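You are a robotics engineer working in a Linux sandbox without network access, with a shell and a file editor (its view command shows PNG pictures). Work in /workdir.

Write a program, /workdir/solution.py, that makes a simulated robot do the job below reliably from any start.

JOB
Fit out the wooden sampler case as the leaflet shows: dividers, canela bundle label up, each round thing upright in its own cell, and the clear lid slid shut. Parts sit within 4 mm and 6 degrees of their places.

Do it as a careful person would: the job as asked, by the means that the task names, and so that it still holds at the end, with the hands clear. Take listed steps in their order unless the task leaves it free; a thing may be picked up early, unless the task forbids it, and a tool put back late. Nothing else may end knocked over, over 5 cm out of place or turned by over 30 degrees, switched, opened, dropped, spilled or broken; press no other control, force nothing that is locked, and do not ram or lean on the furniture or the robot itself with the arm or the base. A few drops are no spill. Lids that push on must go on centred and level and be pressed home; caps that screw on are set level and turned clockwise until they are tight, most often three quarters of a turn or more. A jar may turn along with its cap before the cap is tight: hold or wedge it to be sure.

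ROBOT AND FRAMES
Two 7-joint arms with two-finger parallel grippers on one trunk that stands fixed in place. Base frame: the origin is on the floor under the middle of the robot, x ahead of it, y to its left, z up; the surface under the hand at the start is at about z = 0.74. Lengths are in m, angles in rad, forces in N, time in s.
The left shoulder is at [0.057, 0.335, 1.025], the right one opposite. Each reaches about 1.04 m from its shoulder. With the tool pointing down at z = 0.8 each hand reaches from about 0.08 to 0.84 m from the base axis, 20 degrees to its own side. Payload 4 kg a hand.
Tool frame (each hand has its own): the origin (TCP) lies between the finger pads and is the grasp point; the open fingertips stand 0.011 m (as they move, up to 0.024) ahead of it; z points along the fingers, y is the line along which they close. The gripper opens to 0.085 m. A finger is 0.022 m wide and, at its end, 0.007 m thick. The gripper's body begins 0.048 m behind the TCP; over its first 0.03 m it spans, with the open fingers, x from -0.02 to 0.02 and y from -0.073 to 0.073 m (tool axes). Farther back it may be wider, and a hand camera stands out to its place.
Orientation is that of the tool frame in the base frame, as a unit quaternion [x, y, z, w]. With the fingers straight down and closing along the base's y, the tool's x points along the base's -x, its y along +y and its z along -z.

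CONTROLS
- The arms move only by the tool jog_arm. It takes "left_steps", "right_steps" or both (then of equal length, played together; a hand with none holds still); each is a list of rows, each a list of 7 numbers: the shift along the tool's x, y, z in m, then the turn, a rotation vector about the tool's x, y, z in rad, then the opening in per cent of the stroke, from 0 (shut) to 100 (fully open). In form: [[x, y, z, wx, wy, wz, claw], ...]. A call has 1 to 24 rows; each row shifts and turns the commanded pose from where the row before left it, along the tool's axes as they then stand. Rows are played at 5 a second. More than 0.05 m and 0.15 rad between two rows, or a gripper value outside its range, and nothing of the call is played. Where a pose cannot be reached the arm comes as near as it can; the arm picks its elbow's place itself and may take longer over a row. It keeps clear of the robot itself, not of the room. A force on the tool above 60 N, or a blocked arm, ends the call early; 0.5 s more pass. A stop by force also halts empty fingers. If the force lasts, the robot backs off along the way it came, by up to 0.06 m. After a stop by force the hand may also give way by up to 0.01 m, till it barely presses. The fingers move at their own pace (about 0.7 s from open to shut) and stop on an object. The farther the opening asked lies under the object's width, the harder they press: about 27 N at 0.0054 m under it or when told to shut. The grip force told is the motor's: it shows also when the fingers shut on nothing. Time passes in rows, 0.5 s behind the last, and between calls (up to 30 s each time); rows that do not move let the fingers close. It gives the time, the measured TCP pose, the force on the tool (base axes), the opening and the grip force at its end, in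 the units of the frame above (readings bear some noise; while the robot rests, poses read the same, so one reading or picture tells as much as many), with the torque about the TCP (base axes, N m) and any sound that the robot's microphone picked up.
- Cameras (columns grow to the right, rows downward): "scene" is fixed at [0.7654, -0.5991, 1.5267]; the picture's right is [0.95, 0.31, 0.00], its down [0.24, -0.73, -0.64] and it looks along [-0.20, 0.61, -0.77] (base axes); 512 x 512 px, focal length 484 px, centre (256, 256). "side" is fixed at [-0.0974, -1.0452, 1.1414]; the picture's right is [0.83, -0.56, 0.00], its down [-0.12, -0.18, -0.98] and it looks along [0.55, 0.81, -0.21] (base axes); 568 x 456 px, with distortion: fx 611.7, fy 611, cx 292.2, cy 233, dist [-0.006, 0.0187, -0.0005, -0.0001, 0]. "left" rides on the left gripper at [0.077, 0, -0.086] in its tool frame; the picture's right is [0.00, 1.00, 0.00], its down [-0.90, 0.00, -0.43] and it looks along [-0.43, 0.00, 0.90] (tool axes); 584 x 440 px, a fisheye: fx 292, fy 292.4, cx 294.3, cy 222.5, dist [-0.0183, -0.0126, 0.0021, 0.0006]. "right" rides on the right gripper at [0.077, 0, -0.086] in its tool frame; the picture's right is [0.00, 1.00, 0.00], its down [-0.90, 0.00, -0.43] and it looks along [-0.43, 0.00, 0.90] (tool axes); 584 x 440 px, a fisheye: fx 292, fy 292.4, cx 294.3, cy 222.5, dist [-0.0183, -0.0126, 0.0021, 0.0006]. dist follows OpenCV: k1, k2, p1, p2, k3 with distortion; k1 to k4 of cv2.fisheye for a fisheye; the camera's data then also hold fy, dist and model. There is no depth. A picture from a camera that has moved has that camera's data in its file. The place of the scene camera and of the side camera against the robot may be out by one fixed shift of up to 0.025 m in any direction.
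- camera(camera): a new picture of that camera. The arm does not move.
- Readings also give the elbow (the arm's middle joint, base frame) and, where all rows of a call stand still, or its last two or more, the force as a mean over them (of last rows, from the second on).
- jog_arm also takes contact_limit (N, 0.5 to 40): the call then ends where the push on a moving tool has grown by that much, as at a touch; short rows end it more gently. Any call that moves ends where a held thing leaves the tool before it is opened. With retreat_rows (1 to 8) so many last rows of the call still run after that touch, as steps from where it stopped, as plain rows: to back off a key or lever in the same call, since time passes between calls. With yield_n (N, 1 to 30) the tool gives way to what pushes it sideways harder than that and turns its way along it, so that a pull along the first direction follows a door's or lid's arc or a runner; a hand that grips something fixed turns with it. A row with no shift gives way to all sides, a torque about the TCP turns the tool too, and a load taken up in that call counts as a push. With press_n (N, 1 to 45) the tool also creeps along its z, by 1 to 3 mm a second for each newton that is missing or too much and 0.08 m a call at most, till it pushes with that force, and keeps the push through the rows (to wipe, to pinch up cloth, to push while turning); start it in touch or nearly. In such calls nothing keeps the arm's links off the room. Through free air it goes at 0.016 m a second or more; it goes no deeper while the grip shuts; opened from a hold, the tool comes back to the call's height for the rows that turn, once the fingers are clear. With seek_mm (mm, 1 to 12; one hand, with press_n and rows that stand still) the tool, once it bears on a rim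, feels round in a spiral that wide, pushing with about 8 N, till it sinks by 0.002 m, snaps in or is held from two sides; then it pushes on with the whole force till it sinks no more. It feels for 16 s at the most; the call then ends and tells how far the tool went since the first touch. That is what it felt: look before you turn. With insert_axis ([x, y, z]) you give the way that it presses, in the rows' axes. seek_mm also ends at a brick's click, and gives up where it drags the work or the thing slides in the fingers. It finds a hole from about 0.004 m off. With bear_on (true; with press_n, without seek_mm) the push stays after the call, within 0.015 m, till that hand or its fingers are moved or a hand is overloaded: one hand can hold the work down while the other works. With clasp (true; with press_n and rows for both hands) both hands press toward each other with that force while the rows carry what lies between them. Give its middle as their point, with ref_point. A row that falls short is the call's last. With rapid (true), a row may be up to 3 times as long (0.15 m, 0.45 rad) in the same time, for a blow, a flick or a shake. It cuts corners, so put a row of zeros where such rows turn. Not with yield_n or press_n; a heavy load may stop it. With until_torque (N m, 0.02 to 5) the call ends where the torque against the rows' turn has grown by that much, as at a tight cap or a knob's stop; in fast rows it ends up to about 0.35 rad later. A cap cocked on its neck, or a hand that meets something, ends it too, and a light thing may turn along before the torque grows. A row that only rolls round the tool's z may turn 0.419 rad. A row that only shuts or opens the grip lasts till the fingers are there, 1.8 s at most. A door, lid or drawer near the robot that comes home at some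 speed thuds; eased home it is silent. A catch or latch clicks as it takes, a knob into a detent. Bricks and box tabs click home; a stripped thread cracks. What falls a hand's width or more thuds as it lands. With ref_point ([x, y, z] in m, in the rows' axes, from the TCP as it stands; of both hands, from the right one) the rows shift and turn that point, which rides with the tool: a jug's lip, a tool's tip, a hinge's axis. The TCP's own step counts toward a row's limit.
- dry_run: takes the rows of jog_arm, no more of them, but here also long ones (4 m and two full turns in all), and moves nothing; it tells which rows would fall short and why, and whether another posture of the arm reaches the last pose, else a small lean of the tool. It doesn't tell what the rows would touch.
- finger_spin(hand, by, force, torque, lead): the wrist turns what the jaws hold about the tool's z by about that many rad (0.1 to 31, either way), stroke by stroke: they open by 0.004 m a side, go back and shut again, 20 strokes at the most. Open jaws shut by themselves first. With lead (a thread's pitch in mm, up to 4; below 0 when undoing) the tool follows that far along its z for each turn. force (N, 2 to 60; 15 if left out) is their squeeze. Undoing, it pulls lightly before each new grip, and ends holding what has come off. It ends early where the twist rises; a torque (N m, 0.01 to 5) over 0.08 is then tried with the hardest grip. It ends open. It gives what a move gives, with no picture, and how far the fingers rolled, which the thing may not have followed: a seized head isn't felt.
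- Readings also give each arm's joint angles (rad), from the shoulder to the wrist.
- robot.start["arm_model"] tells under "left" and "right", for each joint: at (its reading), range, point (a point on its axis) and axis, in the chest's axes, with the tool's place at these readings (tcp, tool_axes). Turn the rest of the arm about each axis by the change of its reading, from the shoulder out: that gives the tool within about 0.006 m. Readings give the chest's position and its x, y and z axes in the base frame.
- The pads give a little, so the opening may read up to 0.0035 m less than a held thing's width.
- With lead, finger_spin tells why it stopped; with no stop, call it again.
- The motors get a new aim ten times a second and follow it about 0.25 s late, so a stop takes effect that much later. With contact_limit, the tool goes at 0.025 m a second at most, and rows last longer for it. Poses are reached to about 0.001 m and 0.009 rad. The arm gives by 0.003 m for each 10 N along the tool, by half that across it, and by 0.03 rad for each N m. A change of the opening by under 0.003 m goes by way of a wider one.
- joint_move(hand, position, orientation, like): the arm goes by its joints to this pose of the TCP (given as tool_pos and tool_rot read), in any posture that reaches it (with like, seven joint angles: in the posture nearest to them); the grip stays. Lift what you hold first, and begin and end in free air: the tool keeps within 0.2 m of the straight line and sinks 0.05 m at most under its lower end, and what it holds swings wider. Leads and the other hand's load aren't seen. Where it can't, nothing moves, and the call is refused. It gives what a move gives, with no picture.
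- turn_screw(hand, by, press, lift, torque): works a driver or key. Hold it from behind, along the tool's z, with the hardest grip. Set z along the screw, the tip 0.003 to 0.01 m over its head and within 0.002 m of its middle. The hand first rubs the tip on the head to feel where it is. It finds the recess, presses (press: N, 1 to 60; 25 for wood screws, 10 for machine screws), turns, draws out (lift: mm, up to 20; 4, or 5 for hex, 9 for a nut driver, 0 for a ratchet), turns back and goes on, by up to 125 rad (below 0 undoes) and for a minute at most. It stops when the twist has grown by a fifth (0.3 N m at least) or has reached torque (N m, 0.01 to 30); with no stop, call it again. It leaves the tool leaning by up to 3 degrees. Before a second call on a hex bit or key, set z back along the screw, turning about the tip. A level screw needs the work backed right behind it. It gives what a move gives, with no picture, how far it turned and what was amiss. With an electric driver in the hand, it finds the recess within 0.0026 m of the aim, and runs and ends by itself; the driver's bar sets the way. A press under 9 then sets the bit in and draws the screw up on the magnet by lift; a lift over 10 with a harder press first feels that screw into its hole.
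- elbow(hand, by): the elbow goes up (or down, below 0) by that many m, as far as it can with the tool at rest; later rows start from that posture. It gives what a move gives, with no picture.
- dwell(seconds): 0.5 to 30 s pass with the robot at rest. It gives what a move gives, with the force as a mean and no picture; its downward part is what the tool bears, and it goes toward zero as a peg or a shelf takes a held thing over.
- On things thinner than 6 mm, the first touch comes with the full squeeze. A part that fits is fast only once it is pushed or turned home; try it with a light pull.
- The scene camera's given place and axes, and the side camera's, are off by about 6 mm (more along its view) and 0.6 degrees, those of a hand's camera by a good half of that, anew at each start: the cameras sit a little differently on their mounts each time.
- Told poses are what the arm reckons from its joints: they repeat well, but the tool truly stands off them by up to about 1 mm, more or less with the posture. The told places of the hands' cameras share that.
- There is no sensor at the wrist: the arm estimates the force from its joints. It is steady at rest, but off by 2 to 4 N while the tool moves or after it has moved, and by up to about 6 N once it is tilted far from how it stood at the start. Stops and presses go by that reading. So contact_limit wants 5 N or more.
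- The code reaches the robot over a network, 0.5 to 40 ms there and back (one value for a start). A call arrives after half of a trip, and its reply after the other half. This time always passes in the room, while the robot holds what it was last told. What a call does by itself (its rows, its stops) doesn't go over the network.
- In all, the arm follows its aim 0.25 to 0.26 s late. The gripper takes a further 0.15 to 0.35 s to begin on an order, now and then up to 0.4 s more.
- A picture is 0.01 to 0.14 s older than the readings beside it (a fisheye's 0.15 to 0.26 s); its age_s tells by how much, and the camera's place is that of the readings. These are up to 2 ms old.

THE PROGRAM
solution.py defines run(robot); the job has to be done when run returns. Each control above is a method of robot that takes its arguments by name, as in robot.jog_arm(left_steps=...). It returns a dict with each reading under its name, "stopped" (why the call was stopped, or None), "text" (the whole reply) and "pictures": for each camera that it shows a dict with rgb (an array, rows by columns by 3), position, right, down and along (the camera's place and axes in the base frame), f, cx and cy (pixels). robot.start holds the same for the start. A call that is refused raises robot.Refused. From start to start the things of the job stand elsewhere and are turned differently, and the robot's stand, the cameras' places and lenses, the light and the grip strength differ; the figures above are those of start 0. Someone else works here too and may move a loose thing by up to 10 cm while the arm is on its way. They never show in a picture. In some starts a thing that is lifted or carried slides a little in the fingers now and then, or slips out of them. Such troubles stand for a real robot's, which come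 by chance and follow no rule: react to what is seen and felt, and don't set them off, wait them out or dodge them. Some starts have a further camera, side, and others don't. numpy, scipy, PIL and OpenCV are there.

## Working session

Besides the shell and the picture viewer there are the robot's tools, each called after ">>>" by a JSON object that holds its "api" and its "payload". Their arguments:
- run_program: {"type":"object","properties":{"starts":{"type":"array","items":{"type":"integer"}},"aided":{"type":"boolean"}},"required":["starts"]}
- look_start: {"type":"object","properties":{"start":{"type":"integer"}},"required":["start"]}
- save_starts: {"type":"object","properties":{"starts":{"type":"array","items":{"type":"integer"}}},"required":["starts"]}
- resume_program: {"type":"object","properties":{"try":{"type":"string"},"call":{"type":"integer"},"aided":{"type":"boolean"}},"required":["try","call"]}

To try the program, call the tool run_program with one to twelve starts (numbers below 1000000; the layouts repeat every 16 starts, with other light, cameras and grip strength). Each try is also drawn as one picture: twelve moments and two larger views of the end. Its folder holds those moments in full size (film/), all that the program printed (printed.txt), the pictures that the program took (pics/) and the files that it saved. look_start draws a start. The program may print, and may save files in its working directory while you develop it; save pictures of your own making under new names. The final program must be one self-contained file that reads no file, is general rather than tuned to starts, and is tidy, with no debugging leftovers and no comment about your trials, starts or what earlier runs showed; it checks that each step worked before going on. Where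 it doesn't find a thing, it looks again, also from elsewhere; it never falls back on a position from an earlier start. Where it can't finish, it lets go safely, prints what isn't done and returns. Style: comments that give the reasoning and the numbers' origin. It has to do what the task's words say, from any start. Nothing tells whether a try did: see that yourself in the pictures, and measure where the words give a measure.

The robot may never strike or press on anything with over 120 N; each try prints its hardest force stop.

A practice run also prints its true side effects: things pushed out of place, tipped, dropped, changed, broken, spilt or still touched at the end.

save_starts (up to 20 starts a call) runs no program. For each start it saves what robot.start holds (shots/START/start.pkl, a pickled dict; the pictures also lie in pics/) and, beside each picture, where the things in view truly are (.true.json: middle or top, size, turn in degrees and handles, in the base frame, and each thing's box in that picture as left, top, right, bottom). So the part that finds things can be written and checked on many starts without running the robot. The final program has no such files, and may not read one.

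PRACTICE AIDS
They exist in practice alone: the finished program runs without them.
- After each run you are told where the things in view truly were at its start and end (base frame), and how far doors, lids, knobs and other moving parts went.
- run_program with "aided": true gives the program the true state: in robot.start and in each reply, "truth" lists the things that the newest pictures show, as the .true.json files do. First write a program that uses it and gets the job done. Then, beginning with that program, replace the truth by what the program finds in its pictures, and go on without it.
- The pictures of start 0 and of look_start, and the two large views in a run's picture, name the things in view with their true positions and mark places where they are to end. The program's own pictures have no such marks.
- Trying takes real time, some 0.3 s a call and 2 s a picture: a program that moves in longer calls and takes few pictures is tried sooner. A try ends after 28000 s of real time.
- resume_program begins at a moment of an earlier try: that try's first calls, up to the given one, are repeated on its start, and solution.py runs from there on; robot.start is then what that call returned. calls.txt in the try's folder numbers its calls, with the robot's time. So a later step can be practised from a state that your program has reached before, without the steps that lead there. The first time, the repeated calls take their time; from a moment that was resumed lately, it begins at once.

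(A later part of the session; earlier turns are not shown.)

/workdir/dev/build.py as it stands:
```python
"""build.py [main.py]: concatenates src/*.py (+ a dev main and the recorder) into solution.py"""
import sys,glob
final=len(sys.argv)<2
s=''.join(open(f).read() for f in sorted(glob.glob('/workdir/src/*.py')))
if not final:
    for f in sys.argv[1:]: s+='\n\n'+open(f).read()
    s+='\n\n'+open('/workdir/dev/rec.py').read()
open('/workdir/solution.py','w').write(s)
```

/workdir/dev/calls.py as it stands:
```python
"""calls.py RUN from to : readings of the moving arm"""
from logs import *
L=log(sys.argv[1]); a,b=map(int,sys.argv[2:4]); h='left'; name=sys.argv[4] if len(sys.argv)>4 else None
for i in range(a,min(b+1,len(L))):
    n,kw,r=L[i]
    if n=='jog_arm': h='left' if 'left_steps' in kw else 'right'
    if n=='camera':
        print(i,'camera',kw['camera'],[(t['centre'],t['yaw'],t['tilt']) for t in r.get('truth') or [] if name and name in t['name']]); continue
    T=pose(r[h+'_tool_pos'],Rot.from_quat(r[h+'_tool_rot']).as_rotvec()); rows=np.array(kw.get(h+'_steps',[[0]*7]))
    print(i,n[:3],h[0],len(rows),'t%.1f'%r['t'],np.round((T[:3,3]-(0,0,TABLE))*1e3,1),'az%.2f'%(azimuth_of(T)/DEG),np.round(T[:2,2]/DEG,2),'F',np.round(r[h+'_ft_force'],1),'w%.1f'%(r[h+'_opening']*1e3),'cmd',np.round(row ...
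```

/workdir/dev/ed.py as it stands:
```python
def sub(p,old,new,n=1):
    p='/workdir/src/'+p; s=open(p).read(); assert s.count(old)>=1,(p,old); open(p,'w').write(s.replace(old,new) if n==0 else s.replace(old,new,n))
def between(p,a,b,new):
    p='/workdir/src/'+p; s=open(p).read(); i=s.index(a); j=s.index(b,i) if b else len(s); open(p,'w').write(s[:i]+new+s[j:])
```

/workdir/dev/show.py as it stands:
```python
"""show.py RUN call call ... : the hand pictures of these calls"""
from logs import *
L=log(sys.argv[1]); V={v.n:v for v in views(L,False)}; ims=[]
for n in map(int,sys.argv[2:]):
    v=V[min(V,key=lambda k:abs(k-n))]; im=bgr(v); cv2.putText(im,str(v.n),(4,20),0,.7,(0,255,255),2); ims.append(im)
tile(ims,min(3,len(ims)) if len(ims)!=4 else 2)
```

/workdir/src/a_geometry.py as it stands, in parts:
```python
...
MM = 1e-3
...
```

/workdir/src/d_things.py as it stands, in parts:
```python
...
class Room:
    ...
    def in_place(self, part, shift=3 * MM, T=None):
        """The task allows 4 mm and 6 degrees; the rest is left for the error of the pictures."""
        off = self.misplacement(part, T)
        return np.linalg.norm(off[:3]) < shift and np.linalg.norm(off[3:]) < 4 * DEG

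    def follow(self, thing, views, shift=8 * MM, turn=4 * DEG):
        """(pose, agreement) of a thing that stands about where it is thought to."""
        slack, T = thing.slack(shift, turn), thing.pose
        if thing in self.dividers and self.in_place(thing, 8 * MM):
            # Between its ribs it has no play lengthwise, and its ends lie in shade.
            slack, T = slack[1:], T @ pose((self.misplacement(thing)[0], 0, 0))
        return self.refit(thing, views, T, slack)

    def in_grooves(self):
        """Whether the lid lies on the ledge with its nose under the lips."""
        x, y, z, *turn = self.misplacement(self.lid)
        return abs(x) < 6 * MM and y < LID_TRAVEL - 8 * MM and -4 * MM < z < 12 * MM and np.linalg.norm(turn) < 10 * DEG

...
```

View /workdir/runs/020_start64/film.png

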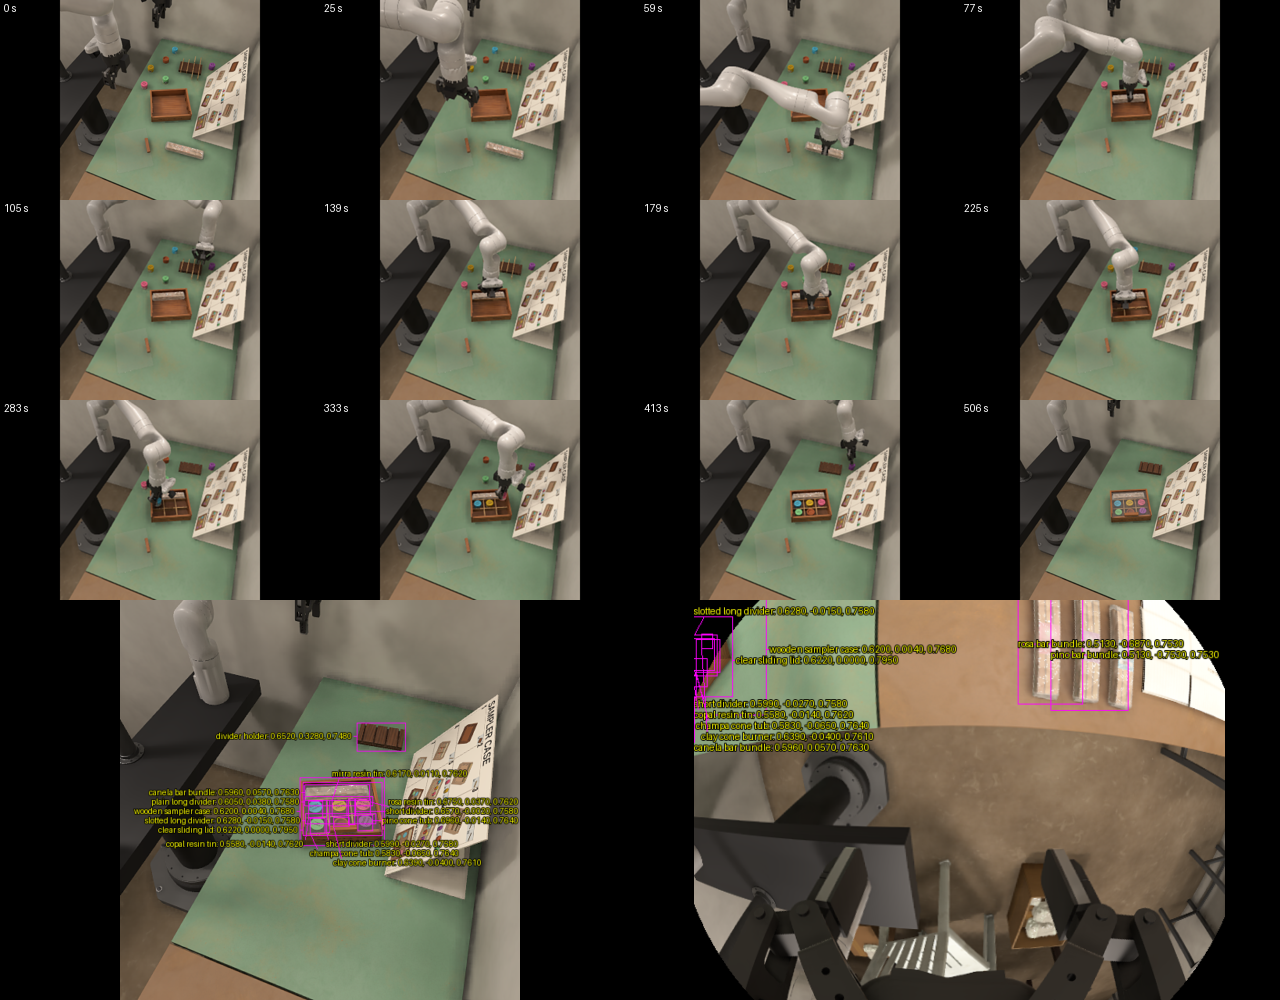

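```bash
cd /workdir; grep -v "watch    case" runs/020_start64/notes.txt | cut -c1-125 | tail -72; ls runs/020_start64
```

```text
121 watch    left short d 0.966 d[  0.0   0.2   0.0   0.0   0.0  -0.4] err[ -0.5   0.3   0.0] yaw    0 tilt 0/0
    == left short d off [-0.7 -0.5  0. ] tilt 0 t 229
123 watch    divider hold 0.900 d[ -0.5   0.3   0.0   0.0   0.0   0.0] err[ -0.5  -0.2   0.5] yaw   -0 tilt 0/0
123 watch    right short  0.984 d[ -0.5   0.0   0.0   0.0   0.0   0.0] err[ -0.7   0.1   0.0] yaw   -0 tilt 0/0
130 bias     right short  0.985 d[  0.4   0.0   0.0   0.0   0.0   0.0] err[ -0.3   0.1   0.0] yaw   -0 tilt 0/0
133 load0.99 right short  0.932 d[  0.8  -0.0   4.8   0.0   0.0   0.0] err[ -0.3  -0.1   4.8] yaw    0 tilt 0/0
135 load0.94 right short  0.972 d[  0.2  -0.0   9.1  -0.0   0.0  -0.0] err[ -0.9   0.2   8.5] yaw    0 tilt 0/0
137 bed      case         0.276 d[  0.0   0.0   0.0   0.0   0.0   0.0]
140 watch    right short  0.975 d[  0.0  -0.2   0.0   0.0   0.0   0.2] err[  0.2  -0.2   0.0] yaw    0 tilt 0/0
    == right short  off [0.1 0.3 0. ] tilt 0 t 259
142 watch    copal tin    0.938 d[  0.8   0.4   0.0   0.0   0.0   0.0] err[ -0.3  -0.2   0.5] yaw    7 tilt 0/0
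146 bias     copal tin    0.983 d[ -2.6   0.0  -2.2   0.0   0.0   0.0] err[ -2.6  -0.0  -2.7] yaw   22 tilt 0/0
149 load0.97 copal tin    0.964 d[ -0.1  -0.0  -0.1   0.0  -0.0   0.0] err[ -0.1   0.4  -0.6] yaw   22 tilt 0/0
153 load0.96 copal tin    0.980 d[ -0.8   0.0  -0.5   0.0  -0.0  -0.0] err[ -0.4   0.2  -0.4] yaw   22 tilt 0/0
158 watch    copal tin    1.000 d[ -0.3  -0.4   0.0   0.0   0.0   0.0] err[ -0.8  -0.2   0.5] yaw   25 tilt 0/0
    == copal tin    off [ 0.3 -0.1 -0.5] tilt 0 t 290
160 watch    mirra tin    1.000 d[ -0.0  -0.0   0.0   0.0   0.0   0.0] err[ -0.0   0.1   0.5] yaw   30 tilt 0/0
164 bias     mirra tin    0.730 d[ -1.2   0.0  -1.1   0.0   0.0   0.0] err[ -1.2   0.3  -1.6] yaw   15 tilt 0/0
167 load0.90 mirra tin    0.930 d[ -1.2   0.0  -0.8   0.0  -0.0  -0.0] err[ -1.1  -0.3  -0.7] yaw   16 tilt 0/0
169 load0.88 mirra tin    0.881 d[ -0.9   0.0  -0.6   0.0  -0.0  -0.0] err[ -0.6  -0.3  -0.7] yaw   16 tilt 0/0
173 watch    mirra tin    1.000 d[  0.3   0.3   0.0   0.0   0.0   0.0] err[  0.0  -0.1   0.5] yaw   15 tilt 0/0
    == mirra tin    off [ 0.5  0.  -0.5] tilt 0 t 316
175 watch    rosa tin     1.000 d[  0.3  -0.3   0.0   0.0   0.0   0.0] err[ -0.4  -0.1   0.5] yaw   15 tilt 0/0
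179 bias     rosa tin     0.957 d[ -2.1   0.0  -1.7   0.0   0.0   0.0] err[ -2.4  -0.1  -2.2] yaw  -15 tilt 0/0
182 load0.84 rosa tin     0.842 d[  0.1   0.0   0.1   0.0   0.0  -0.0] err[ -0.4   0.3   0.3] yaw  -16 tilt 0/0
184 load0.94 rosa tin     0.956 d[ -0.4   0.0  -0.3   0.0   0.0  -0.0] err[ -0.7  -0.4  -0.0] yaw  -16 tilt 0/0
188 watch    rosa tin     1.000 d[  0.9   0.1   0.0   0.0   0.0   0.0] err[  0.7  -0.5   0.5] yaw  -14 tilt 0/0
    == rosa tin     off [ 0.8  0.1 -0.5] tilt 0 t 342
190 watch    champa tub   1.000 d[  0.2  -0.3   0.0   0.0   0.0   0.0] err[  0.2  -0.0   0.5] yaw    5 tilt 0/0
194 bias     champa tub   0.741 d[ -1.1   0.0  -1.7   0.0   0.0   0.0] err[ -0.9  -0.1  -1.2] yaw  -10 tilt 0/0
197 load0.93 champa tub   0.930 d[  0.1   0.0   0.4  -0.0  -0.0  -0.0] err[  0.2  -0.4   0.8] yaw   -9 tilt 0/0
204 load0.94 champa tub   0.936 d[  0.2   0.0   0.4  -0.0  -0.0  -0.0] err[  0.2  -0.2   0.3] yaw   -9 tilt 0/0
210 watch    champa tub   1.000 d[  0.3   0.7   0.0   0.0   0.0   0.0] err[ -0.2   0.1   0.5] yaw  -10 tilt 0/0
    == champa tub   off [ 1.5  0.4 -0.5] tilt 0 t 376
212 watch    clay burner  1.000 d[  0.9   0.4   0.0   0.0   0.0   0.0] err[  0.1   0.1   0.0] yaw   -3 tilt 0/0
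219 bias     clay burner  0.960 d[ -2.1   0.0  -1.8   0.0   0.0   0.0] err[ -2.0   0.3  -1.8] yaw   -3 tilt 0/0
222 load0.96 clay burner  0.955 d[ -0.4   0.0  -0.3  -0.0   0.0   0.0] err[ -0.2  -0.3  -0.3] yaw   -3 tilt 0/0
225 load0.89 clay burner  0.913 d[ -1.0   0.0  -0.8  -0.0   0.0   0.0] err[ -1.0  -0.7  -1.2] yaw   -3 tilt 0/0
229 watch    clay burner  1.000 d[ -0.5   0.2   0.0   0.0   0.0   0.0] err[ -0.2  -0.5   0.0] yaw   -4 tilt 0/0
    == clay burner  off [0.8 1.1 0. ] tilt 0 t 408
231 watch    pino tub     1.000 d[  0.7   0.1   0.0   0.0   0.0   0.0] err[ -0.4  -0.8   0.5] yaw  -25 tilt 0/0
237 bias     pino tub     0.889 d[ -0.6  -0.0  -1.7   0.0   0.0   0.0] err[ -1.0  -0.5  -2.2] yaw  -25 tilt 0/0
240 load0.83 pino tub     0.807 d[  0.1   0.0   0.4  -0.0   0.0   0.0] err[ -0.4   0.3   0.7] yaw  -25 tilt 0/0
242 load0.80 pino tub     0.780 d[  0.0  -0.0   0.1  -0.0   0.0   0.0] err[ -0.5   0.5   0.2] yaw  -25 tilt 0/0
246 watch    pino tub     1.000 d[ -0.2   0.1   0.0   0.0   0.0   0.0] err[ -0.8   0.0   0.5] yaw  -26 tilt 0/0
    == pino tub     off [-0.3  0.7 -0.5] tilt 0 t 435
248 watch    canela bundl 0.898 d[  0.5   1.6   0.0   0.0   0.0  -0.1] err[ -0.2   0.6   0.0] yaw    0 tilt 0/0
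248 watch    plain long d 0.775 d[  0.0   0.1   0.0   0.0   0.0   0.1] err[  0.0  -1.0   0.0] yaw    0 tilt 0/0
248 watch    slotted long 0.743 d[  0.0  -0.0   0.0   0.0   0.0   0.0] err[  0.6  -0.1   0.0] yaw    0 tilt 0/0
248 watch    left short d 0.494 d[ -0.0  -3.6   0.0   0.0   0.0   0.0] err[ -0.5  -3.5   0.0] yaw   -0 tilt 0/0
250 watch    left short d 1.000 d[  0.0   2.9   0.0   0.0   0.0   0.1] err[ -0.0  -0.6   0.0] yaw   -0 tilt 0/0
250 watch    right short  0.784 d[  0.0   0.1   0.0   0.0   0.0   0.0] err[  0.1   0.4   0.0] yaw    0 tilt 0/0
250 watch    copal tin    1.000 d[  0.0  -0.3   0.0   0.0   0.0   0.0] err[ -0.3  -0.2   0.5] yaw   26 tilt 0/0
250 watch    mirra tin    1.000 d[ -0.0  -0.3   0.0   0.0   0.0   0.0] err[  0.1   0.2   0.5] yaw   15 tilt 0/0
250 watch    rosa tin     1.000 d[ -0.4  -0.1   0.0   0.0   0.0   0.0] err[  0.3   0.0   0.5] yaw  -14 tilt 0/0
250 watch    champa tub   1.000 d[  0.0   0.2   0.0   0.0   0.0   0.0] err[  0.0   0.6   0.5] yaw   -9 tilt 0/0
250 watch    clay burner  1.000 d[ -0.3   0.1   0.0   0.0   0.0   0.0] err[ -0.2  -0.2   0.0] yaw   -4 tilt 0/0
250 watch    pino tub     1.000 d[ -0.3  -0.1   0.0   0.0   0.0   0.0] err[ -0.6   0.3   0.5] yaw  -26 tilt 0/0
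253 watch    lid          0.918 d[  0.1  -0.4   0.0   0.0   0.0  -0.6] err[  0.5   1.1   0.2] yaw   -0 tilt 0/0
257 bias     lid          0.964 d[ -0.8   0.0  -0.4   0.0   0.0   0.0] err[ -0.2   0.6  -0.2] yaw   -0 tilt 0/0
260 load0.98 lid          0.979 d[ -0.0   0.0   0.1  -0.0   0.0   0.0] err[  0.7   0.4   1.2] yaw    0 tilt 0/0
264 load0.99 lid          0.989 d[ -0.0  -0.0  -0.0   0.0  -0.0   0.0] err[  0.3   0.5   0.6] yaw   -1 tilt 4/4
271 load0.98 lid          0.979 d[ -0.1   0.0  -0.1   0.0  -0.0   0.0] err[  0.4   0.6   0.6] yaw    0 tilt 0/0
277 pushed   lid          0.000 d[  0.0   0.0   0.0   0.0   0.0   0.0]
277 load0.96 lid          0.959 d[ -0.0  -0.0  -0.0   0.0   0.0   0.0] err[  0.3   1.0   0.1] yaw   -0 tilt 0/0
280 pushed   lid          0.000 d[  0.0   0.0   0.0   0.0   0.0   0.0]
280 load0.98 lid          0.982 d[ -0.0   0.0   0.0   0.0   0.0   0.0] err[  0.5   0.9   0.5] yaw   -0 tilt 0/0
282 pushed   lid          0.000 d[  0.0   0.0   0.0   0.0   0.0   0.0]
282 load0.98 lid          0.981 d[ -0.0   0.0   0.0   0.0   0.0   0.0] err[  0.6   0.8   0.1] yaw   -0 tilt 0/0
287 watch    lid          0.772 d[ -6.4   0.1   0.0   0.0   0.0  -0.0] err[ -6.7   0.8   0.2] yaw   -1 tilt 0/0
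289 watch    lid          0.774 d[  6.5   0.1   0.0   0.0   0.0  -0.7] err[  1.0   0.3   0.2] yaw   -1 tilt 0/0
    == lid          off [ 0.2 -0.5 -0.2] tilt 0 t 500
calls.txt
film
film.png
log.pkl
notes.txt
pics
printed.txt
solution.py
```

```bash
cd /workdir && cat runs/020_start76/printed.txt | cut -c1-200; ls runs/020_start76/film runs/020_start76/pics | head -30; tail -3 runs/020_start76/calls.txt | cut -c1-200; grep -v "watch    case" runs/020_start76/notes.txt | cut -c1-125 | grep "==\|SETB\|bed\|lid\|dragged"; cd dev; python3 calls.py 020_start64 282 292 lid | cut -c1-200; python3 show.py 020_start64 264 282 287 289
```

```text
case [[1.0, 0.71], [1.0, 0.71]]
misfit 0.034
lid None site [ 0.58 -0.01  2.53]
The case is fitted out and shut.
calls 334 t 584.2
runs/020_start76/film:
00_0s.png
01_23s.png
02_59s.png
03_91s.png
04_119s.png
05_151s.png
06_189s.png
07_238s.png
08_298s.png
09_393s.png
10_495s.png
11_584s.png

runs/020_start76/pics:
000_left.json
000_left.png
000_right.json
000_right.png
000_scene.json
000_scene.png
000_side.json
000_side.png
001_right.json
001_right.png
002_left.json
002_left.png
008_right.json
008_right.png
015_left.json
331 578.9 s jog_arm
332 583.0 s jog_arm
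333 584.2 s jog_arm
    == canela bundl off [-1.4 -0.9  0. ] tilt 0 t 94
 75 bed      case         -0.036 d[  0.0   0.0   0.0   0.0   0.0   0.0]
    == plain long d off [ 0.9 -0.2  0. ] tilt 0 t 144
 91 bed      case         0.100 d[  0.0   0.0   0.0   0.0   0.0   0.0]
    == slotted long off [-0.1  0.4  0. ] tilt 0 t 173
114 bed      case         0.253 d[  0.0   0.0   0.0   0.0   0.0   0.0]
    == left short d off [ 0.4 -0.3  0. ] tilt 0 t 209
138 bed      case         -0.075 d[  0.0   0.0   0.0   0.0   0.0   0.0]
    == right short  off [-0.5 -0.5  0. ] tilt 0 t 246
    == copal tin    off [ 0.6 -0.6 -0.5] tilt 0 t 275
    == mirra tin    off [-0.6 -0.5 -0.5] tilt 0 t 306
    == rosa tin     off [ 0.1 -0.5 -0.5] tilt 0 t 339
    == champa tub   off [ 0.9  0.5 -0.5] tilt 0 t 366
    == clay burner  off [ 0.6 -0.6  0. ] tilt 0 t 393
    == pino tub     off [-1.2  0.9 -0.5] tilt 0 t 429
267 dragged  case         8.800 d[  1.5  40.3   0.0   0.0   0.0   0.1] err[  1.0   2.9   0.0] yaw    1 tilt 0/0
284 dragged  case         9.200 d[  1.9   2.4   0.0   0.0   0.0 -89.3] err[  0.1   0.8   0.0] yaw   -0 tilt 0/0
289 watch    lid          0.996 d[  0.6   1.2   0.0   0.0   0.0  -0.3] err[  0.1   0.5   0.2] yaw   -1 tilt 0/0
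294 bias     lid          0.920 d[ -0.7  -0.0  -0.8   0.0   0.0   0.0] err[ -0.7   0.8  -0.4] yaw   -0 tilt 0/0
297 load0.96 lid          0.961 d[  0.0   0.0   0.0   0.0   0.0  -0.0] err[  0.1   0.8   0.0] yaw    0 tilt 0/0
302 load0.98 lid          0.984 d[  0.0   0.0  -0.0  -0.0   0.0  -0.0] err[  0.0   0.6   0.8] yaw   -0 tilt 4/4
312 load0.96 lid          0.963 d[  0.0   0.0  -0.0   0.0  -0.0  -0.0] err[ -0.6   1.0   0.4] yaw   -0 tilt 0/0
317 pushed   lid          0.000 d[  0.0   0.0   0.0   0.0   0.0   0.0]
317 load0.96 lid          0.963 d[ -0.0  -0.0  -0.0   0.0  -0.0  -0.0] err[ -0.2   0.2  -0.5] yaw   -0 tilt 0/0
319 pushed   lid          0.000 d[  0.0   0.0   0.0   0.0   0.0   0.0]
319 load0.96 lid          0.963 d[  0.1   0.0   0.1   0.0  -0.0  -0.0] err[  0.0   1.3  -0.7] yaw   -0 tilt 0/0
325 pushed   lid          0.000 d[  0.0   0.0   0.0   0.0   0.0   0.0]
325 load0.96 lid          0.963 d[  0.0   0.0  -0.0   0.0  -0.0  -0.0] err[ -0.1   0.4  -0.3] yaw   -0 tilt 0/0
330 watch    lid          0.933 d[ -0.6   0.6   0.0   0.0   0.0  -0.2] err[ -0.5   0.1   0.2] yaw   -0 tilt 0/0
    == lid          off [-0.2  0.  -0.2] tilt 0 t 578
282 camera right [([0.644, -0.051, 0.796], 24.0, 0)]
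283 jog r 1 t491.1 [ 672.7 -115.8   75.9] az23.54 [0.09 0.14] F [ 0.1  0.3 -0.5] w18.4 cmd [0. 0. 0.]  
284 jog r 17 t495.1 [649.5 -63.   76.1] az23.54 [ 0.14 -0.09] F [ 1.3 -2.5  0.2] w18.9 cmd [ -0. -59.   0.]  
285 jog r 1 t495.8 [649.5 -63.2  76.1] az23.54 [0.11 0.02] F [ 0.6 -1.6 -0.2] w18.9 cmd [ 0.   1.5 -0. ]  
286 jog r 5 t497.3 [649.5 -62.9  89.2] az23.54 [0.09 0.14] F [-0.1 -0.5  0.2] w18.4 cmd [  0.   -0.  -13.4]  
287 camera right [([0.622, 0.0, 0.795], 24.0, 0)]
288 jog r 8 t499.7 [ 577.  -105.9  140.7] az29.80 [0.19 0.17] F [ 0.6  0.2 -0.5] w85.3 cmd [-83.6   6.5 -51.4]  
289 camera right [([0.622, 0.0, 0.795], 24.0, 0)]
290 jog r 3 t501.0 [ 577.  -105.8  140.6] az29.80 [0.08 0.14] F [ 0.1  0.  -0.2] w85.3 cmd [0. 0. 0.]  
291 jog r 16 t504.8 [ 361.1 -560.3  310.3] az0.11 [ 0.   -0.11] F [-1.4 -0.1  0.1] w85.3 cmd [-330.7  371.6 -169.7]  
292 jog l 3 t505.9 [400.3 379.6 310.2] az-0.23 [0.   0.11] F [-2.4 -0.1  1.8] w85.3 cmd [0. 0. 0.]  
```

View /tmp/m.png

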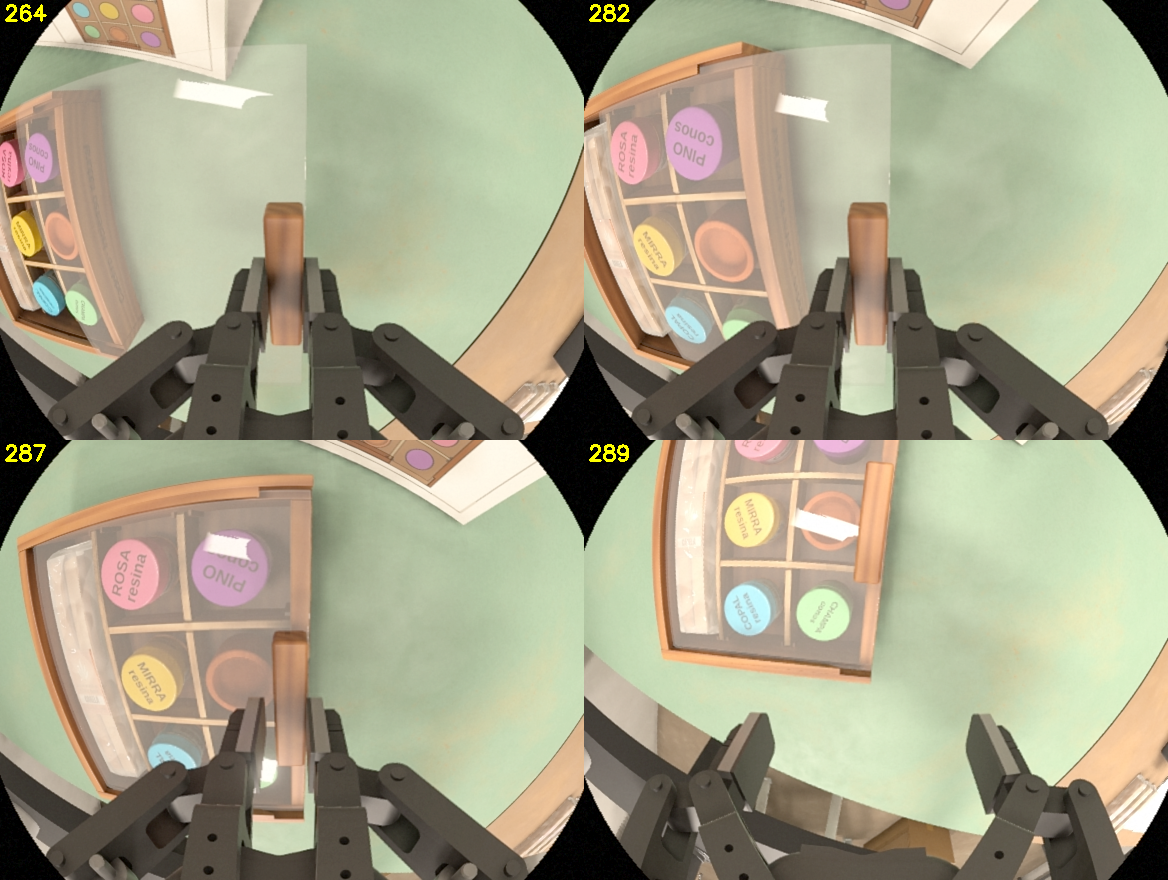

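```bash
cd /workdir/dev && cat > /tmp/e3.py <<'EOF'
import sys; sys.path.insert(0,'/workdir/dev')
from ed import *
sub('d_things.py',"""        if thing in self.dividers and self.in_place(thing, 8 * MM):
            # Between its ribs it has no play lengthwise, and its ends lie in shade.
""","""        if thing in self.dividers and self.in_place(thing, 8 * MM) or thing is self.lid and self.in_grooves():
            # It has next to no play lengthwise there, and its ends hardly show against the wood.
""")
EOF
python3 /tmp/e3.py; cd ..; python3 dev/build.py dev/notes.py
```

```text
(no output)
```

>>> {"api": "run_program", "payload": {"starts": [66,70,72,77,79,67], "aided": true}}

```text
start 66: the program ran to its end; ended at 545 s after 325 calls; force stops 0; side effects: none; picture: runs/021_start66/film.png
truly, at the start (base frame, m): wooden sampler case middle [0.678, 0.021, 0.768], turned -92.0 degrees; plain long divider middle [0.661, 0.25, 0.76], turned -69.0 degrees; slotted long divider middle [0.627, 0.237, 0.76], turned -69.0 degrees; short divider middle [0.594, 0.224, 0.76], turned -69.0 degrees; short divider middle [0.56, 0.211, 0.76], turned -69.0 degrees; copal resin tin middle [0.576, 0.417, 0.756], turned -32.0 degrees; mirra resin tin middle [0.469, 0.344, 0.756], turned 23.0 degrees; rosa resin tin middle [0.461, 0.031, 0.756], turned 15.0 degrees; champa cone tub middle [0.484, 0.141, 0.758], turned -29.0 degrees; clay cone burner middle [0.484, 0.253, 0.755], turned 1.0 degrees; pino cone tub middle [0.546, 0.063, 0.758], turned 75.0 degrees; canela bar bundle middle [0.762, -0.295, 0.757], turned 118.0 degrees; clear sliding lid middle [0.492, -0.206, 0.749], turned -179.0 degrees; divider holder middle [0.61, 0.23, 0.748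], turned -69.0 degrees; leaflet middle [0.884, 0.013, 0.873], turned -90.0 degrees
truly, at the end (base frame, m): wooden sampler case middle [0.599, 0.02, 0.768], turned -91.0 degrees; plain long divider middle [0.637, 0.02, 0.758], turned -91.0 degrees; slotted long divider middle [0.579, 0.021, 0.758], turned -91.0 degrees; short divider middle [0.581, 0.052, 0.758], turned -1.0 degrees; short divider middle [0.578, -0.011, 0.758], turned -1.0 degrees; copal resin tin middle [0.61, 0.083, 0.762], turned -100.0 degrees; mirra resin tin middle [0.608, 0.02, 0.762], turned 25.0 degrees; rosa resin tin middle [0.606, -0.043, 0.762], turned 78.0 degrees; champa cone tub middle [0.554, 0.084, 0.764], turned -31.0 degrees; clay cone burner middle [0.551, 0.022, 0.761], turned -16.0 degrees; pino cone tub middle [0.55, -0.04, 0.764], turned 64.0 degrees; canela bar bundle middle [0.657, 0.017, 0.763], turned 179.0 degrees; clear sliding lid middle [0.595, 0.02, 0.795], turned -91.0 degrees; rosa bar bundle middle [0.513, -0.737, 0.753], turned -90.0 degrees; divider holder middle [0.611, 0.23, 0.748], turned -69.0 degrees; pino bar bundle middle [0.513, -0.803, 0.753], turned -90.0 degrees
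case [[0.86, 0.93], [0.72, 0.96]]
misfit 0.049
canela bundle 9.9 site [  0.6    0.02 -92.15]
The case is fitted out and shut.
calls 326 t 544.9

start 70: the program ran to its end; ended at 617 s after 336 calls; force stops 0; side effects: none; picture: runs/021_start70/film.png
truly, at the start (base frame, m): wooden sampler case middle [0.72, -0.024, 0.768], turned -94.0 degrees; plain long divider middle [0.722, 0.254, 0.76], turned -92.0 degrees; slotted long divider middle [0.686, 0.255, 0.76], turned -92.0 degrees; short divider middle [0.65, 0.256, 0.76], turned -92.0 degrees; short divider middle [0.614, 0.257, 0.76], turned -92.0 degrees; copal resin tin middle [0.549, -0.036, 0.756], turned 174.0 degrees; mirra resin tin middle [0.5, 0.264, 0.756], turned 63.0 degrees; rosa resin tin middle [0.513, 0.197, 0.756], turned 1.0 degrees; champa cone tub middle [0.867, 0.286, 0.758], turned -158.0 degrees; clay cone burner middle [0.617, 0.149, 0.755], turned 77.0 degrees; pino cone tub middle [0.546, 0.037, 0.758], turned -123.0 degrees; canela bar bundle middle [0.758, -0.331, 0.757], turned -33.0 degrees; clear sliding lid middle [0.557, -0.26, 0.749], turned -169.0 degrees; divider holder middle [0.668, 0.255, 0.748], turned -92.0 degrees
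truly, at the end (base frame, m): wooden sampler case middle [0.606, 0.004, 0.768], turned -94.0 degrees; plain long divider middle [0.644, 0.002, 0.758], turned -94.0 degrees; slotted long divider middle [0.587, 0.006, 0.758], turned -94.0 degrees; short divider middle [0.589, 0.037, 0.758], turned -4.0 degrees; short divider middle [0.585, -0.026, 0.758], turned -3.0 degrees; copal resin tin middle [0.62, 0.068, 0.762], turned -168.0 degrees; mirra resin tin middle [0.614, 0.004, 0.762], turned -22.0 degrees; rosa resin tin middle [0.611, -0.06, 0.762], turned -29.0 degrees; champa cone tub middle [0.562, 0.069, 0.764], turned 10.0 degrees; clay cone burner middle [0.557, 0.007, 0.761], turned 137.0 degrees; pino cone tub middle [0.555, -0.055, 0.764], turned -89.0 degrees; canela bar bundle middle [0.664, 0.0, 0.763], turned -3.0 degrees; clear sliding lid middle [0.602, 0.004, 0.795], turned -94.0 degrees; rosa bar bundle middle [0.563, -0.737, 0.753], turned -90.0 degrees; divider holder middle [0.668, 0.255, 0.748], turned -92.0 degrees; pino bar bundle middle [0.563, -0.803, 0.753], turned -90.0 degrees
case [[0.81, 0.88], [0.72, 0.99]]
misfit 0.059
canela bundle None site [  0.6    0.   -93.81]
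champa tub 7.9 site False
The case is fitted out and shut.
calls 337 t 617.0

start 72: the program ran to its end; ended at 557 s after 268 calls; force stops 0; side effects: none; picture: runs/021_start72/film.png
truly, at the start (base frame, m): wooden sampler case middle [0.661, 0.054, 0.768], turned -14.0 degrees; plain long divider middle [0.731, 0.345, 0.76], turned -84.0 degrees; slotted long divider middle [0.695, 0.341, 0.76], turned -84.0 degrees; short divider middle [0.659, 0.338, 0.76], turned -84.0 degrees; short divider middle [0.624, 0.334, 0.76], turned -84.0 degrees; copal resin tin middle [0.532, 0.299, 0.756], turned 63.0 degrees; mirra resin tin middle [0.493, 0.196, 0.756], turned 141.0 degrees; rosa resin tin middle [0.636, 0.5, 0.756], turned 150.0 degrees; champa cone tub middle [0.471, 0.076, 0.758], turned 88.0 degrees; clay cone burner middle [0.563, 0.23, 0.755], turned 118.0 degrees; pino cone tub middle [0.739, 0.198, 0.758], turned 0.0 degrees; canela bar bundle middle [0.796, -0.247, 0.757], turned -177.0 degrees; clear sliding lid middle [0.596, -0.23, 0.749], turned 131.0 degrees; divider holder middle [0.677, 0.34, 0.748], turned -84.0 degrees
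truly, at the end (base frame, m): wooden sampler case middle [0.587, 0.066, 0.768], turned 102.0 degrees; plain long divider middle [0.731, 0.345, 0.76], turned -84.0 degrees; slotted long divider middle [0.695, 0.341, 0.76], turned -84.0 degrees; short divider middle [0.659, 0.338, 0.76], turned -84.0 degrees; short divider middle [0.624, 0.334, 0.76], turned -84.0 degrees; copal resin tin middle [0.532, 0.299, 0.756], turned 63.0 degrees; mirra resin tin middle [0.493, 0.196, 0.756], turned 141.0 degrees; rosa resin tin middle [0.636, 0.5, 0.756], turned 150.0 degrees; champa cone tub middle [0.481, 0.072, 0.758], turned 147.0 degrees; clay cone burner middle [0.563, 0.23, 0.755], turned 118.0 degrees; pino cone tub middle [0.755, 0.201, 0.758], turned 3.0 degrees; canela bar bundle middle [0.618, 0.074, 0.763], turned -168.0 degrees; clear sliding lid middle [0.596, -0.23, 0.749], turned 131.0 degrees; rosa bar bundle middle [0.563, -0.687, 0.753], turned -90.0 degrees; pino bar bundle middle [0.563, -0.753, 0.753], turned -90.0 degrees; divider holder middle [0.677, 0.34, 0.748], turned -84.0 degrees
case [[0.71, 0.97], [0.74, 0.97]]
misfit 0.046
canela bundle 12.4 site [  0.6    0.03 -14.  ]
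Setback: the case is not where it was. 47
canela bundle None site [  0.59   0.07 -77.98]
Setback: the case is not where it was. 89
  109 located  canela bundl  err[  0.5   0.2   0.0] yaw   -1 tilt 0/0
Setback: the case has been moved. 134
  158 located  canela bundl  err[  0.7  -0.1   0.0] yaw    1 tilt 0/0
Setback: the case has been moved. 182
  199 located  canela bundl  err[  0.3  -0.0   0.0] yaw    0 tilt 0/0
Setback: the case has been moved. 222
  244 located  canela bundl  err[  0.3  -0.1   0.0] yaw    0 tilt 0/0
Setback: the case has been moved. 266
Not in place: canela bundle, plain long divider, slotted long divider, left short divider, right short divider, copal tin, mirra tin, rosa tin, champa tub, clay burner, pino tub, lid.
calls 269 t 557.2

start 77: the program ran to its end; ended at 820 s after 420 calls; force stops 0; side effects: none; picture: runs/021_start77/film.png
truly, at the start (base frame, m): wooden sampler case middle [0.651, 0.054, 0.768], turned -89.0 degrees; plain long divider middle [0.803, 0.288, 0.76], turned -112.0 degrees; slotted long divider middle [0.77, 0.301, 0.76], turned -112.0 degrees; short divider middle [0.736, 0.315, 0.76], turned -112.0 degrees; short divider middle [0.703, 0.328, 0.76], turned -112.0 degrees; copal resin tin middle [0.499, 0.48, 0.756], turned 139.0 degrees; mirra resin tin middle [0.575, 0.234, 0.756], turned 140.0 degrees; rosa resin tin middle [0.434, -0.007, 0.756], turned 87.0 degrees; champa cone tub middle [0.431, 0.114, 0.758], turned -20.0 degrees; clay cone burner middle [0.569, 0.365, 0.755], turned -5.0 degrees; pino cone tub middle [0.468, 0.052, 0.758], turned 83.0 degrees; canela bar bundle middle [0.675, -0.317, 0.757], turned 10.0 degrees; clear sliding lid middle [0.48, -0.174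, 0.749], turned -7.0 degrees
truly, at the end (base frame, m): wooden sampler case middle [0.651, 0.054, 0.768], turned -89.0 degrees; plain long divider middle [0.803, 0.288, 0.76], turned -112.0 degrees; slotted long divider middle [0.77, 0.301, 0.76], turned -112.0 degrees; short divider middle [0.736, 0.315, 0.76], turned -112.0 degrees; short divider middle [0.703, 0.328, 0.76], turned -112.0 degrees; copal resin tin middle [0.499, 0.48, 0.756], turned 139.0 degrees; mirra resin tin middle [0.575, 0.234, 0.756], turned 140.0 degrees; rosa resin tin middle [0.434, -0.007, 0.756], turned 87.0 degrees; champa cone tub middle [0.431, 0.114, 0.758], turned -20.0 degrees; clay cone burner middle [0.569, 0.365, 0.755], turned -5.0 degrees; pino cone tub middle [0.468, 0.052, 0.758], turned 83.0 degrees; canela bar bundle middle [0.675, -0.317, 0.757], turned 10.0 degrees; clear sliding lid middle [0.48, -0.174, 0.749], turned -7.0 degrees; rosa bar bundle middle [0.513, -0.687, 0.753], turned -90.0 degrees; pino bar bundle middle [0.513, -0.753, 0.753], turned -90.0 degrees; copal bar bundle middle [0.513, -0.819, 0.753], turned -90.0 degrees
case [[0.82, 1.0], [0.88, 0.98]]
misfit 0.043
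Setback: the canela bundle is nowhere to be seen. 53
Setback: the canela bundle is nowhere to be seen. 77
Setback: the canela bundle is nowhere to be seen. 102
Setback: the canela bundle is nowhere to be seen. 127
Setback: the canela bundle is nowhere to be seen. 151
Setback: the canela bundle is nowhere to be seen. 175
Setback: the canela bundle is nowhere to be seen. 200
Setback: the canela bundle is nowhere to be seen. 223
Setback: the canela bundle is nowhere to be seen. 247
Setback: the canela bundle is nowhere to be seen. 272
Setback: the canela bundle is nowhere to be seen. 295
Setback: the canela bundle is nowhere to be seen. 319
Setback: the canela bundle is nowhere to be seen. 344
Setback: the canela bundle is nowhere to be seen. 368
Setback: the canela bundle is nowhere to be seen. 393
Setback: the canela bundle is nowhere to be seen. 418
Not in place: canela bundle, plain long divider, slotted long divider, left short divider, right short divider, copal tin, mirra tin, rosa tin, champa tub, clay burner, pino tub, lid.
calls 421 t 820.4

start 79: the program ran to its end; ended at 313 s after 159 calls; force stops 0; side effects: none; picture: runs/021_start79/film.png
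truly, at the start (base frame, m): wooden sampler case middle [0.658, 0.079, 0.768], turned 74.0 degrees; plain long divider middle [0.711, 0.305, 0.76], turned -105.0 degrees; slotted long divider middle [0.677, 0.315, 0.76], turned -105.0 degrees; short divider middle [0.642, 0.324, 0.76], turned -105.0 degrees; short divider middle [0.607, 0.334, 0.76], turned -105.0 degrees; copal resin tin middle [0.448, -0.039, 0.756], turned -128.0 degrees; mirra resin tin middle [0.536, 0.41, 0.756], turned -56.0 degrees; rosa resin tin middle [0.501, 0.331, 0.756], turned -175.0 degrees; champa cone tub middle [0.514, 0.233, 0.758], turned -2.0 degrees; clay cone burner middle [0.461, 0.483, 0.755], turned -99.0 degrees; pino cone tub middle [0.508, 0.072, 0.758], turned 100.0 degrees; canela bar bundle middle [0.708, -0.155, 0.757], turned 178.0 degrees; clear sliding lid middle [0.523, -0.27, 0.749], turned -37.0 degrees; divider holder middle [0.659, 0.319, 0.748], turned -105.0 degrees
truly, at the end (base frame, m): wooden sampler case middle [0.656, 0.079, 0.768], turned 74.0 degrees; plain long divider middle [0.711, 0.305, 0.76], turned -105.0 degrees; slotted long divider middle [0.677, 0.315, 0.76], turned -105.0 degrees; short divider middle [0.642, 0.324, 0.76], turned -105.0 degrees; short divider middle [0.607, 0.334, 0.76], turned -105.0 degrees; copal resin tin middle [0.448, -0.039, 0.756], turned -128.0 degrees; mirra resin tin middle [0.536, 0.41, 0.756], turned -56.0 degrees; rosa resin tin middle [0.501, 0.331, 0.756], turned -175.0 degrees; champa cone tub middle [0.514, 0.233, 0.758], turned -2.0 degrees; clay cone burner middle [0.461, 0.483, 0.755], turned -99.0 degrees; pino cone tub middle [0.508, 0.072, 0.758], turned 100.0 degrees; canela bar bundle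 middle [0.609, 0.091, 0.763], turned 164.0 degrees; clear sliding lid middle [0.523, -0.27, 0.749], turned -37.0 degrees; rosa bar bundle middle [0.513, -0.687, 0.753], turned -90.0 degrees; pino bar bundle middle [0.513, -0.753, 0.753], turned -90.0 degrees; divider holder middle [0.659, 0.319, 0.748], turned -105.0 degrees
case [[0.97, 0.7], [0.97, 0.77]]
misfit 0.051
Setback: no free way for the right arm. 47
Not in place: canela bundle, plain long divider, slotted long divider, left short divider, right short divider, copal tin, mirra tin, rosa tin, champa tub, clay burner, pino tub, lid.
calls 160 t 312.6

start 67: the program ran to its end; ended at 484 s after 281 calls; force stops 0; side effects: none; picture: runs/021_start67/film.png
truly, at the start (base frame, m): wooden sampler case middle [0.559, 0.012, 0.768], turned -94.0 degrees; plain long divider middle [0.581, 0.31, 0.76], turned -79.0 degrees; slotted long divider middle [0.546, 0.304, 0.76], turned -79.0 degrees; short divider middle [0.511, 0.297, 0.76], turned -79.0 degrees; short divider middle [0.475, 0.291, 0.76], turned -79.0 degrees; copal resin tin middle [0.357, 0.209, 0.756], turned 117.0 degrees; mirra resin tin middle [0.421, 0.119, 0.756], turned 14.0 degrees; rosa resin tin middle [0.367, 0.455, 0.756], turned 43.0 degrees; champa cone tub middle [0.472, 0.196, 0.758], turned 32.0 degrees; clay cone burner middle [0.374, 0.373, 0.755], turned 104.0 degrees; pino cone tub middle [0.396, -0.106, 0.758], turned 157.0 degrees; canela bar bundle middle [0.631, -0.227, 0.757], turned 177.0 degrees; clear sliding lid middle [0.443, -0.259, 0.749], turned -78.0 degrees; divider holder middle [0.528, 0.3, 0.748], turned -79.0 degrees; leaflet middle [0.768, 0.009, 0.873], turned -90.0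 degrees
truly, at the end (base frame, m): wooden sampler case middle [0.558, 0.012, 0.768], turned -94.0 degrees; plain long divider middle [0.595, 0.01, 0.758], turned -94.0 degrees; slotted long divider middle [0.539, 0.014, 0.758], turned -94.0 degrees; short divider middle [0.541, 0.045, 0.758], turned -4.0 degrees; short divider middle [0.536, -0.018, 0.758], turned -4.0 degrees; copal resin tin middle [0.571, 0.076, 0.762], turned 92.0 degrees; mirra resin tin middle [0.567, 0.011, 0.762], turned 41.0 degrees; rosa resin tin middle [0.563, -0.052, 0.762], turned 11.0 degrees; champa cone tub middle [0.515, 0.078, 0.764], turned 51.0 degrees; clay cone burner middle [0.51, 0.016, 0.761], turned 68.0 degrees; pino cone tub middle [0.506, -0.047, 0.764], turned 147.0 degrees; canela bar bundle middle [0.616, 0.006, 0.763], turned 176.0 degrees; clear sliding lid middle [0.554, 0.013, 0.795], turned -94.0 degrees; divider holder middle [0.529, 0.3, 0.748], turned -79.0 degrees; rosa bar bundle middle [0.413, -0.737, 0.753], turned -90.0 degrees; pino bar bundle middle [0.413, -0.803, 0.753], turned -90.0 degrees
case [[0.86, 0.99], [0.89, 0.97]]
misfit 0.054
Setback: the canela bundle is not in its place. 55
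    == canela bundl off [3.  0.3 0. ] tilt 0 t 113
The case is fitted out and shut.
calls 282 t 483.9
```

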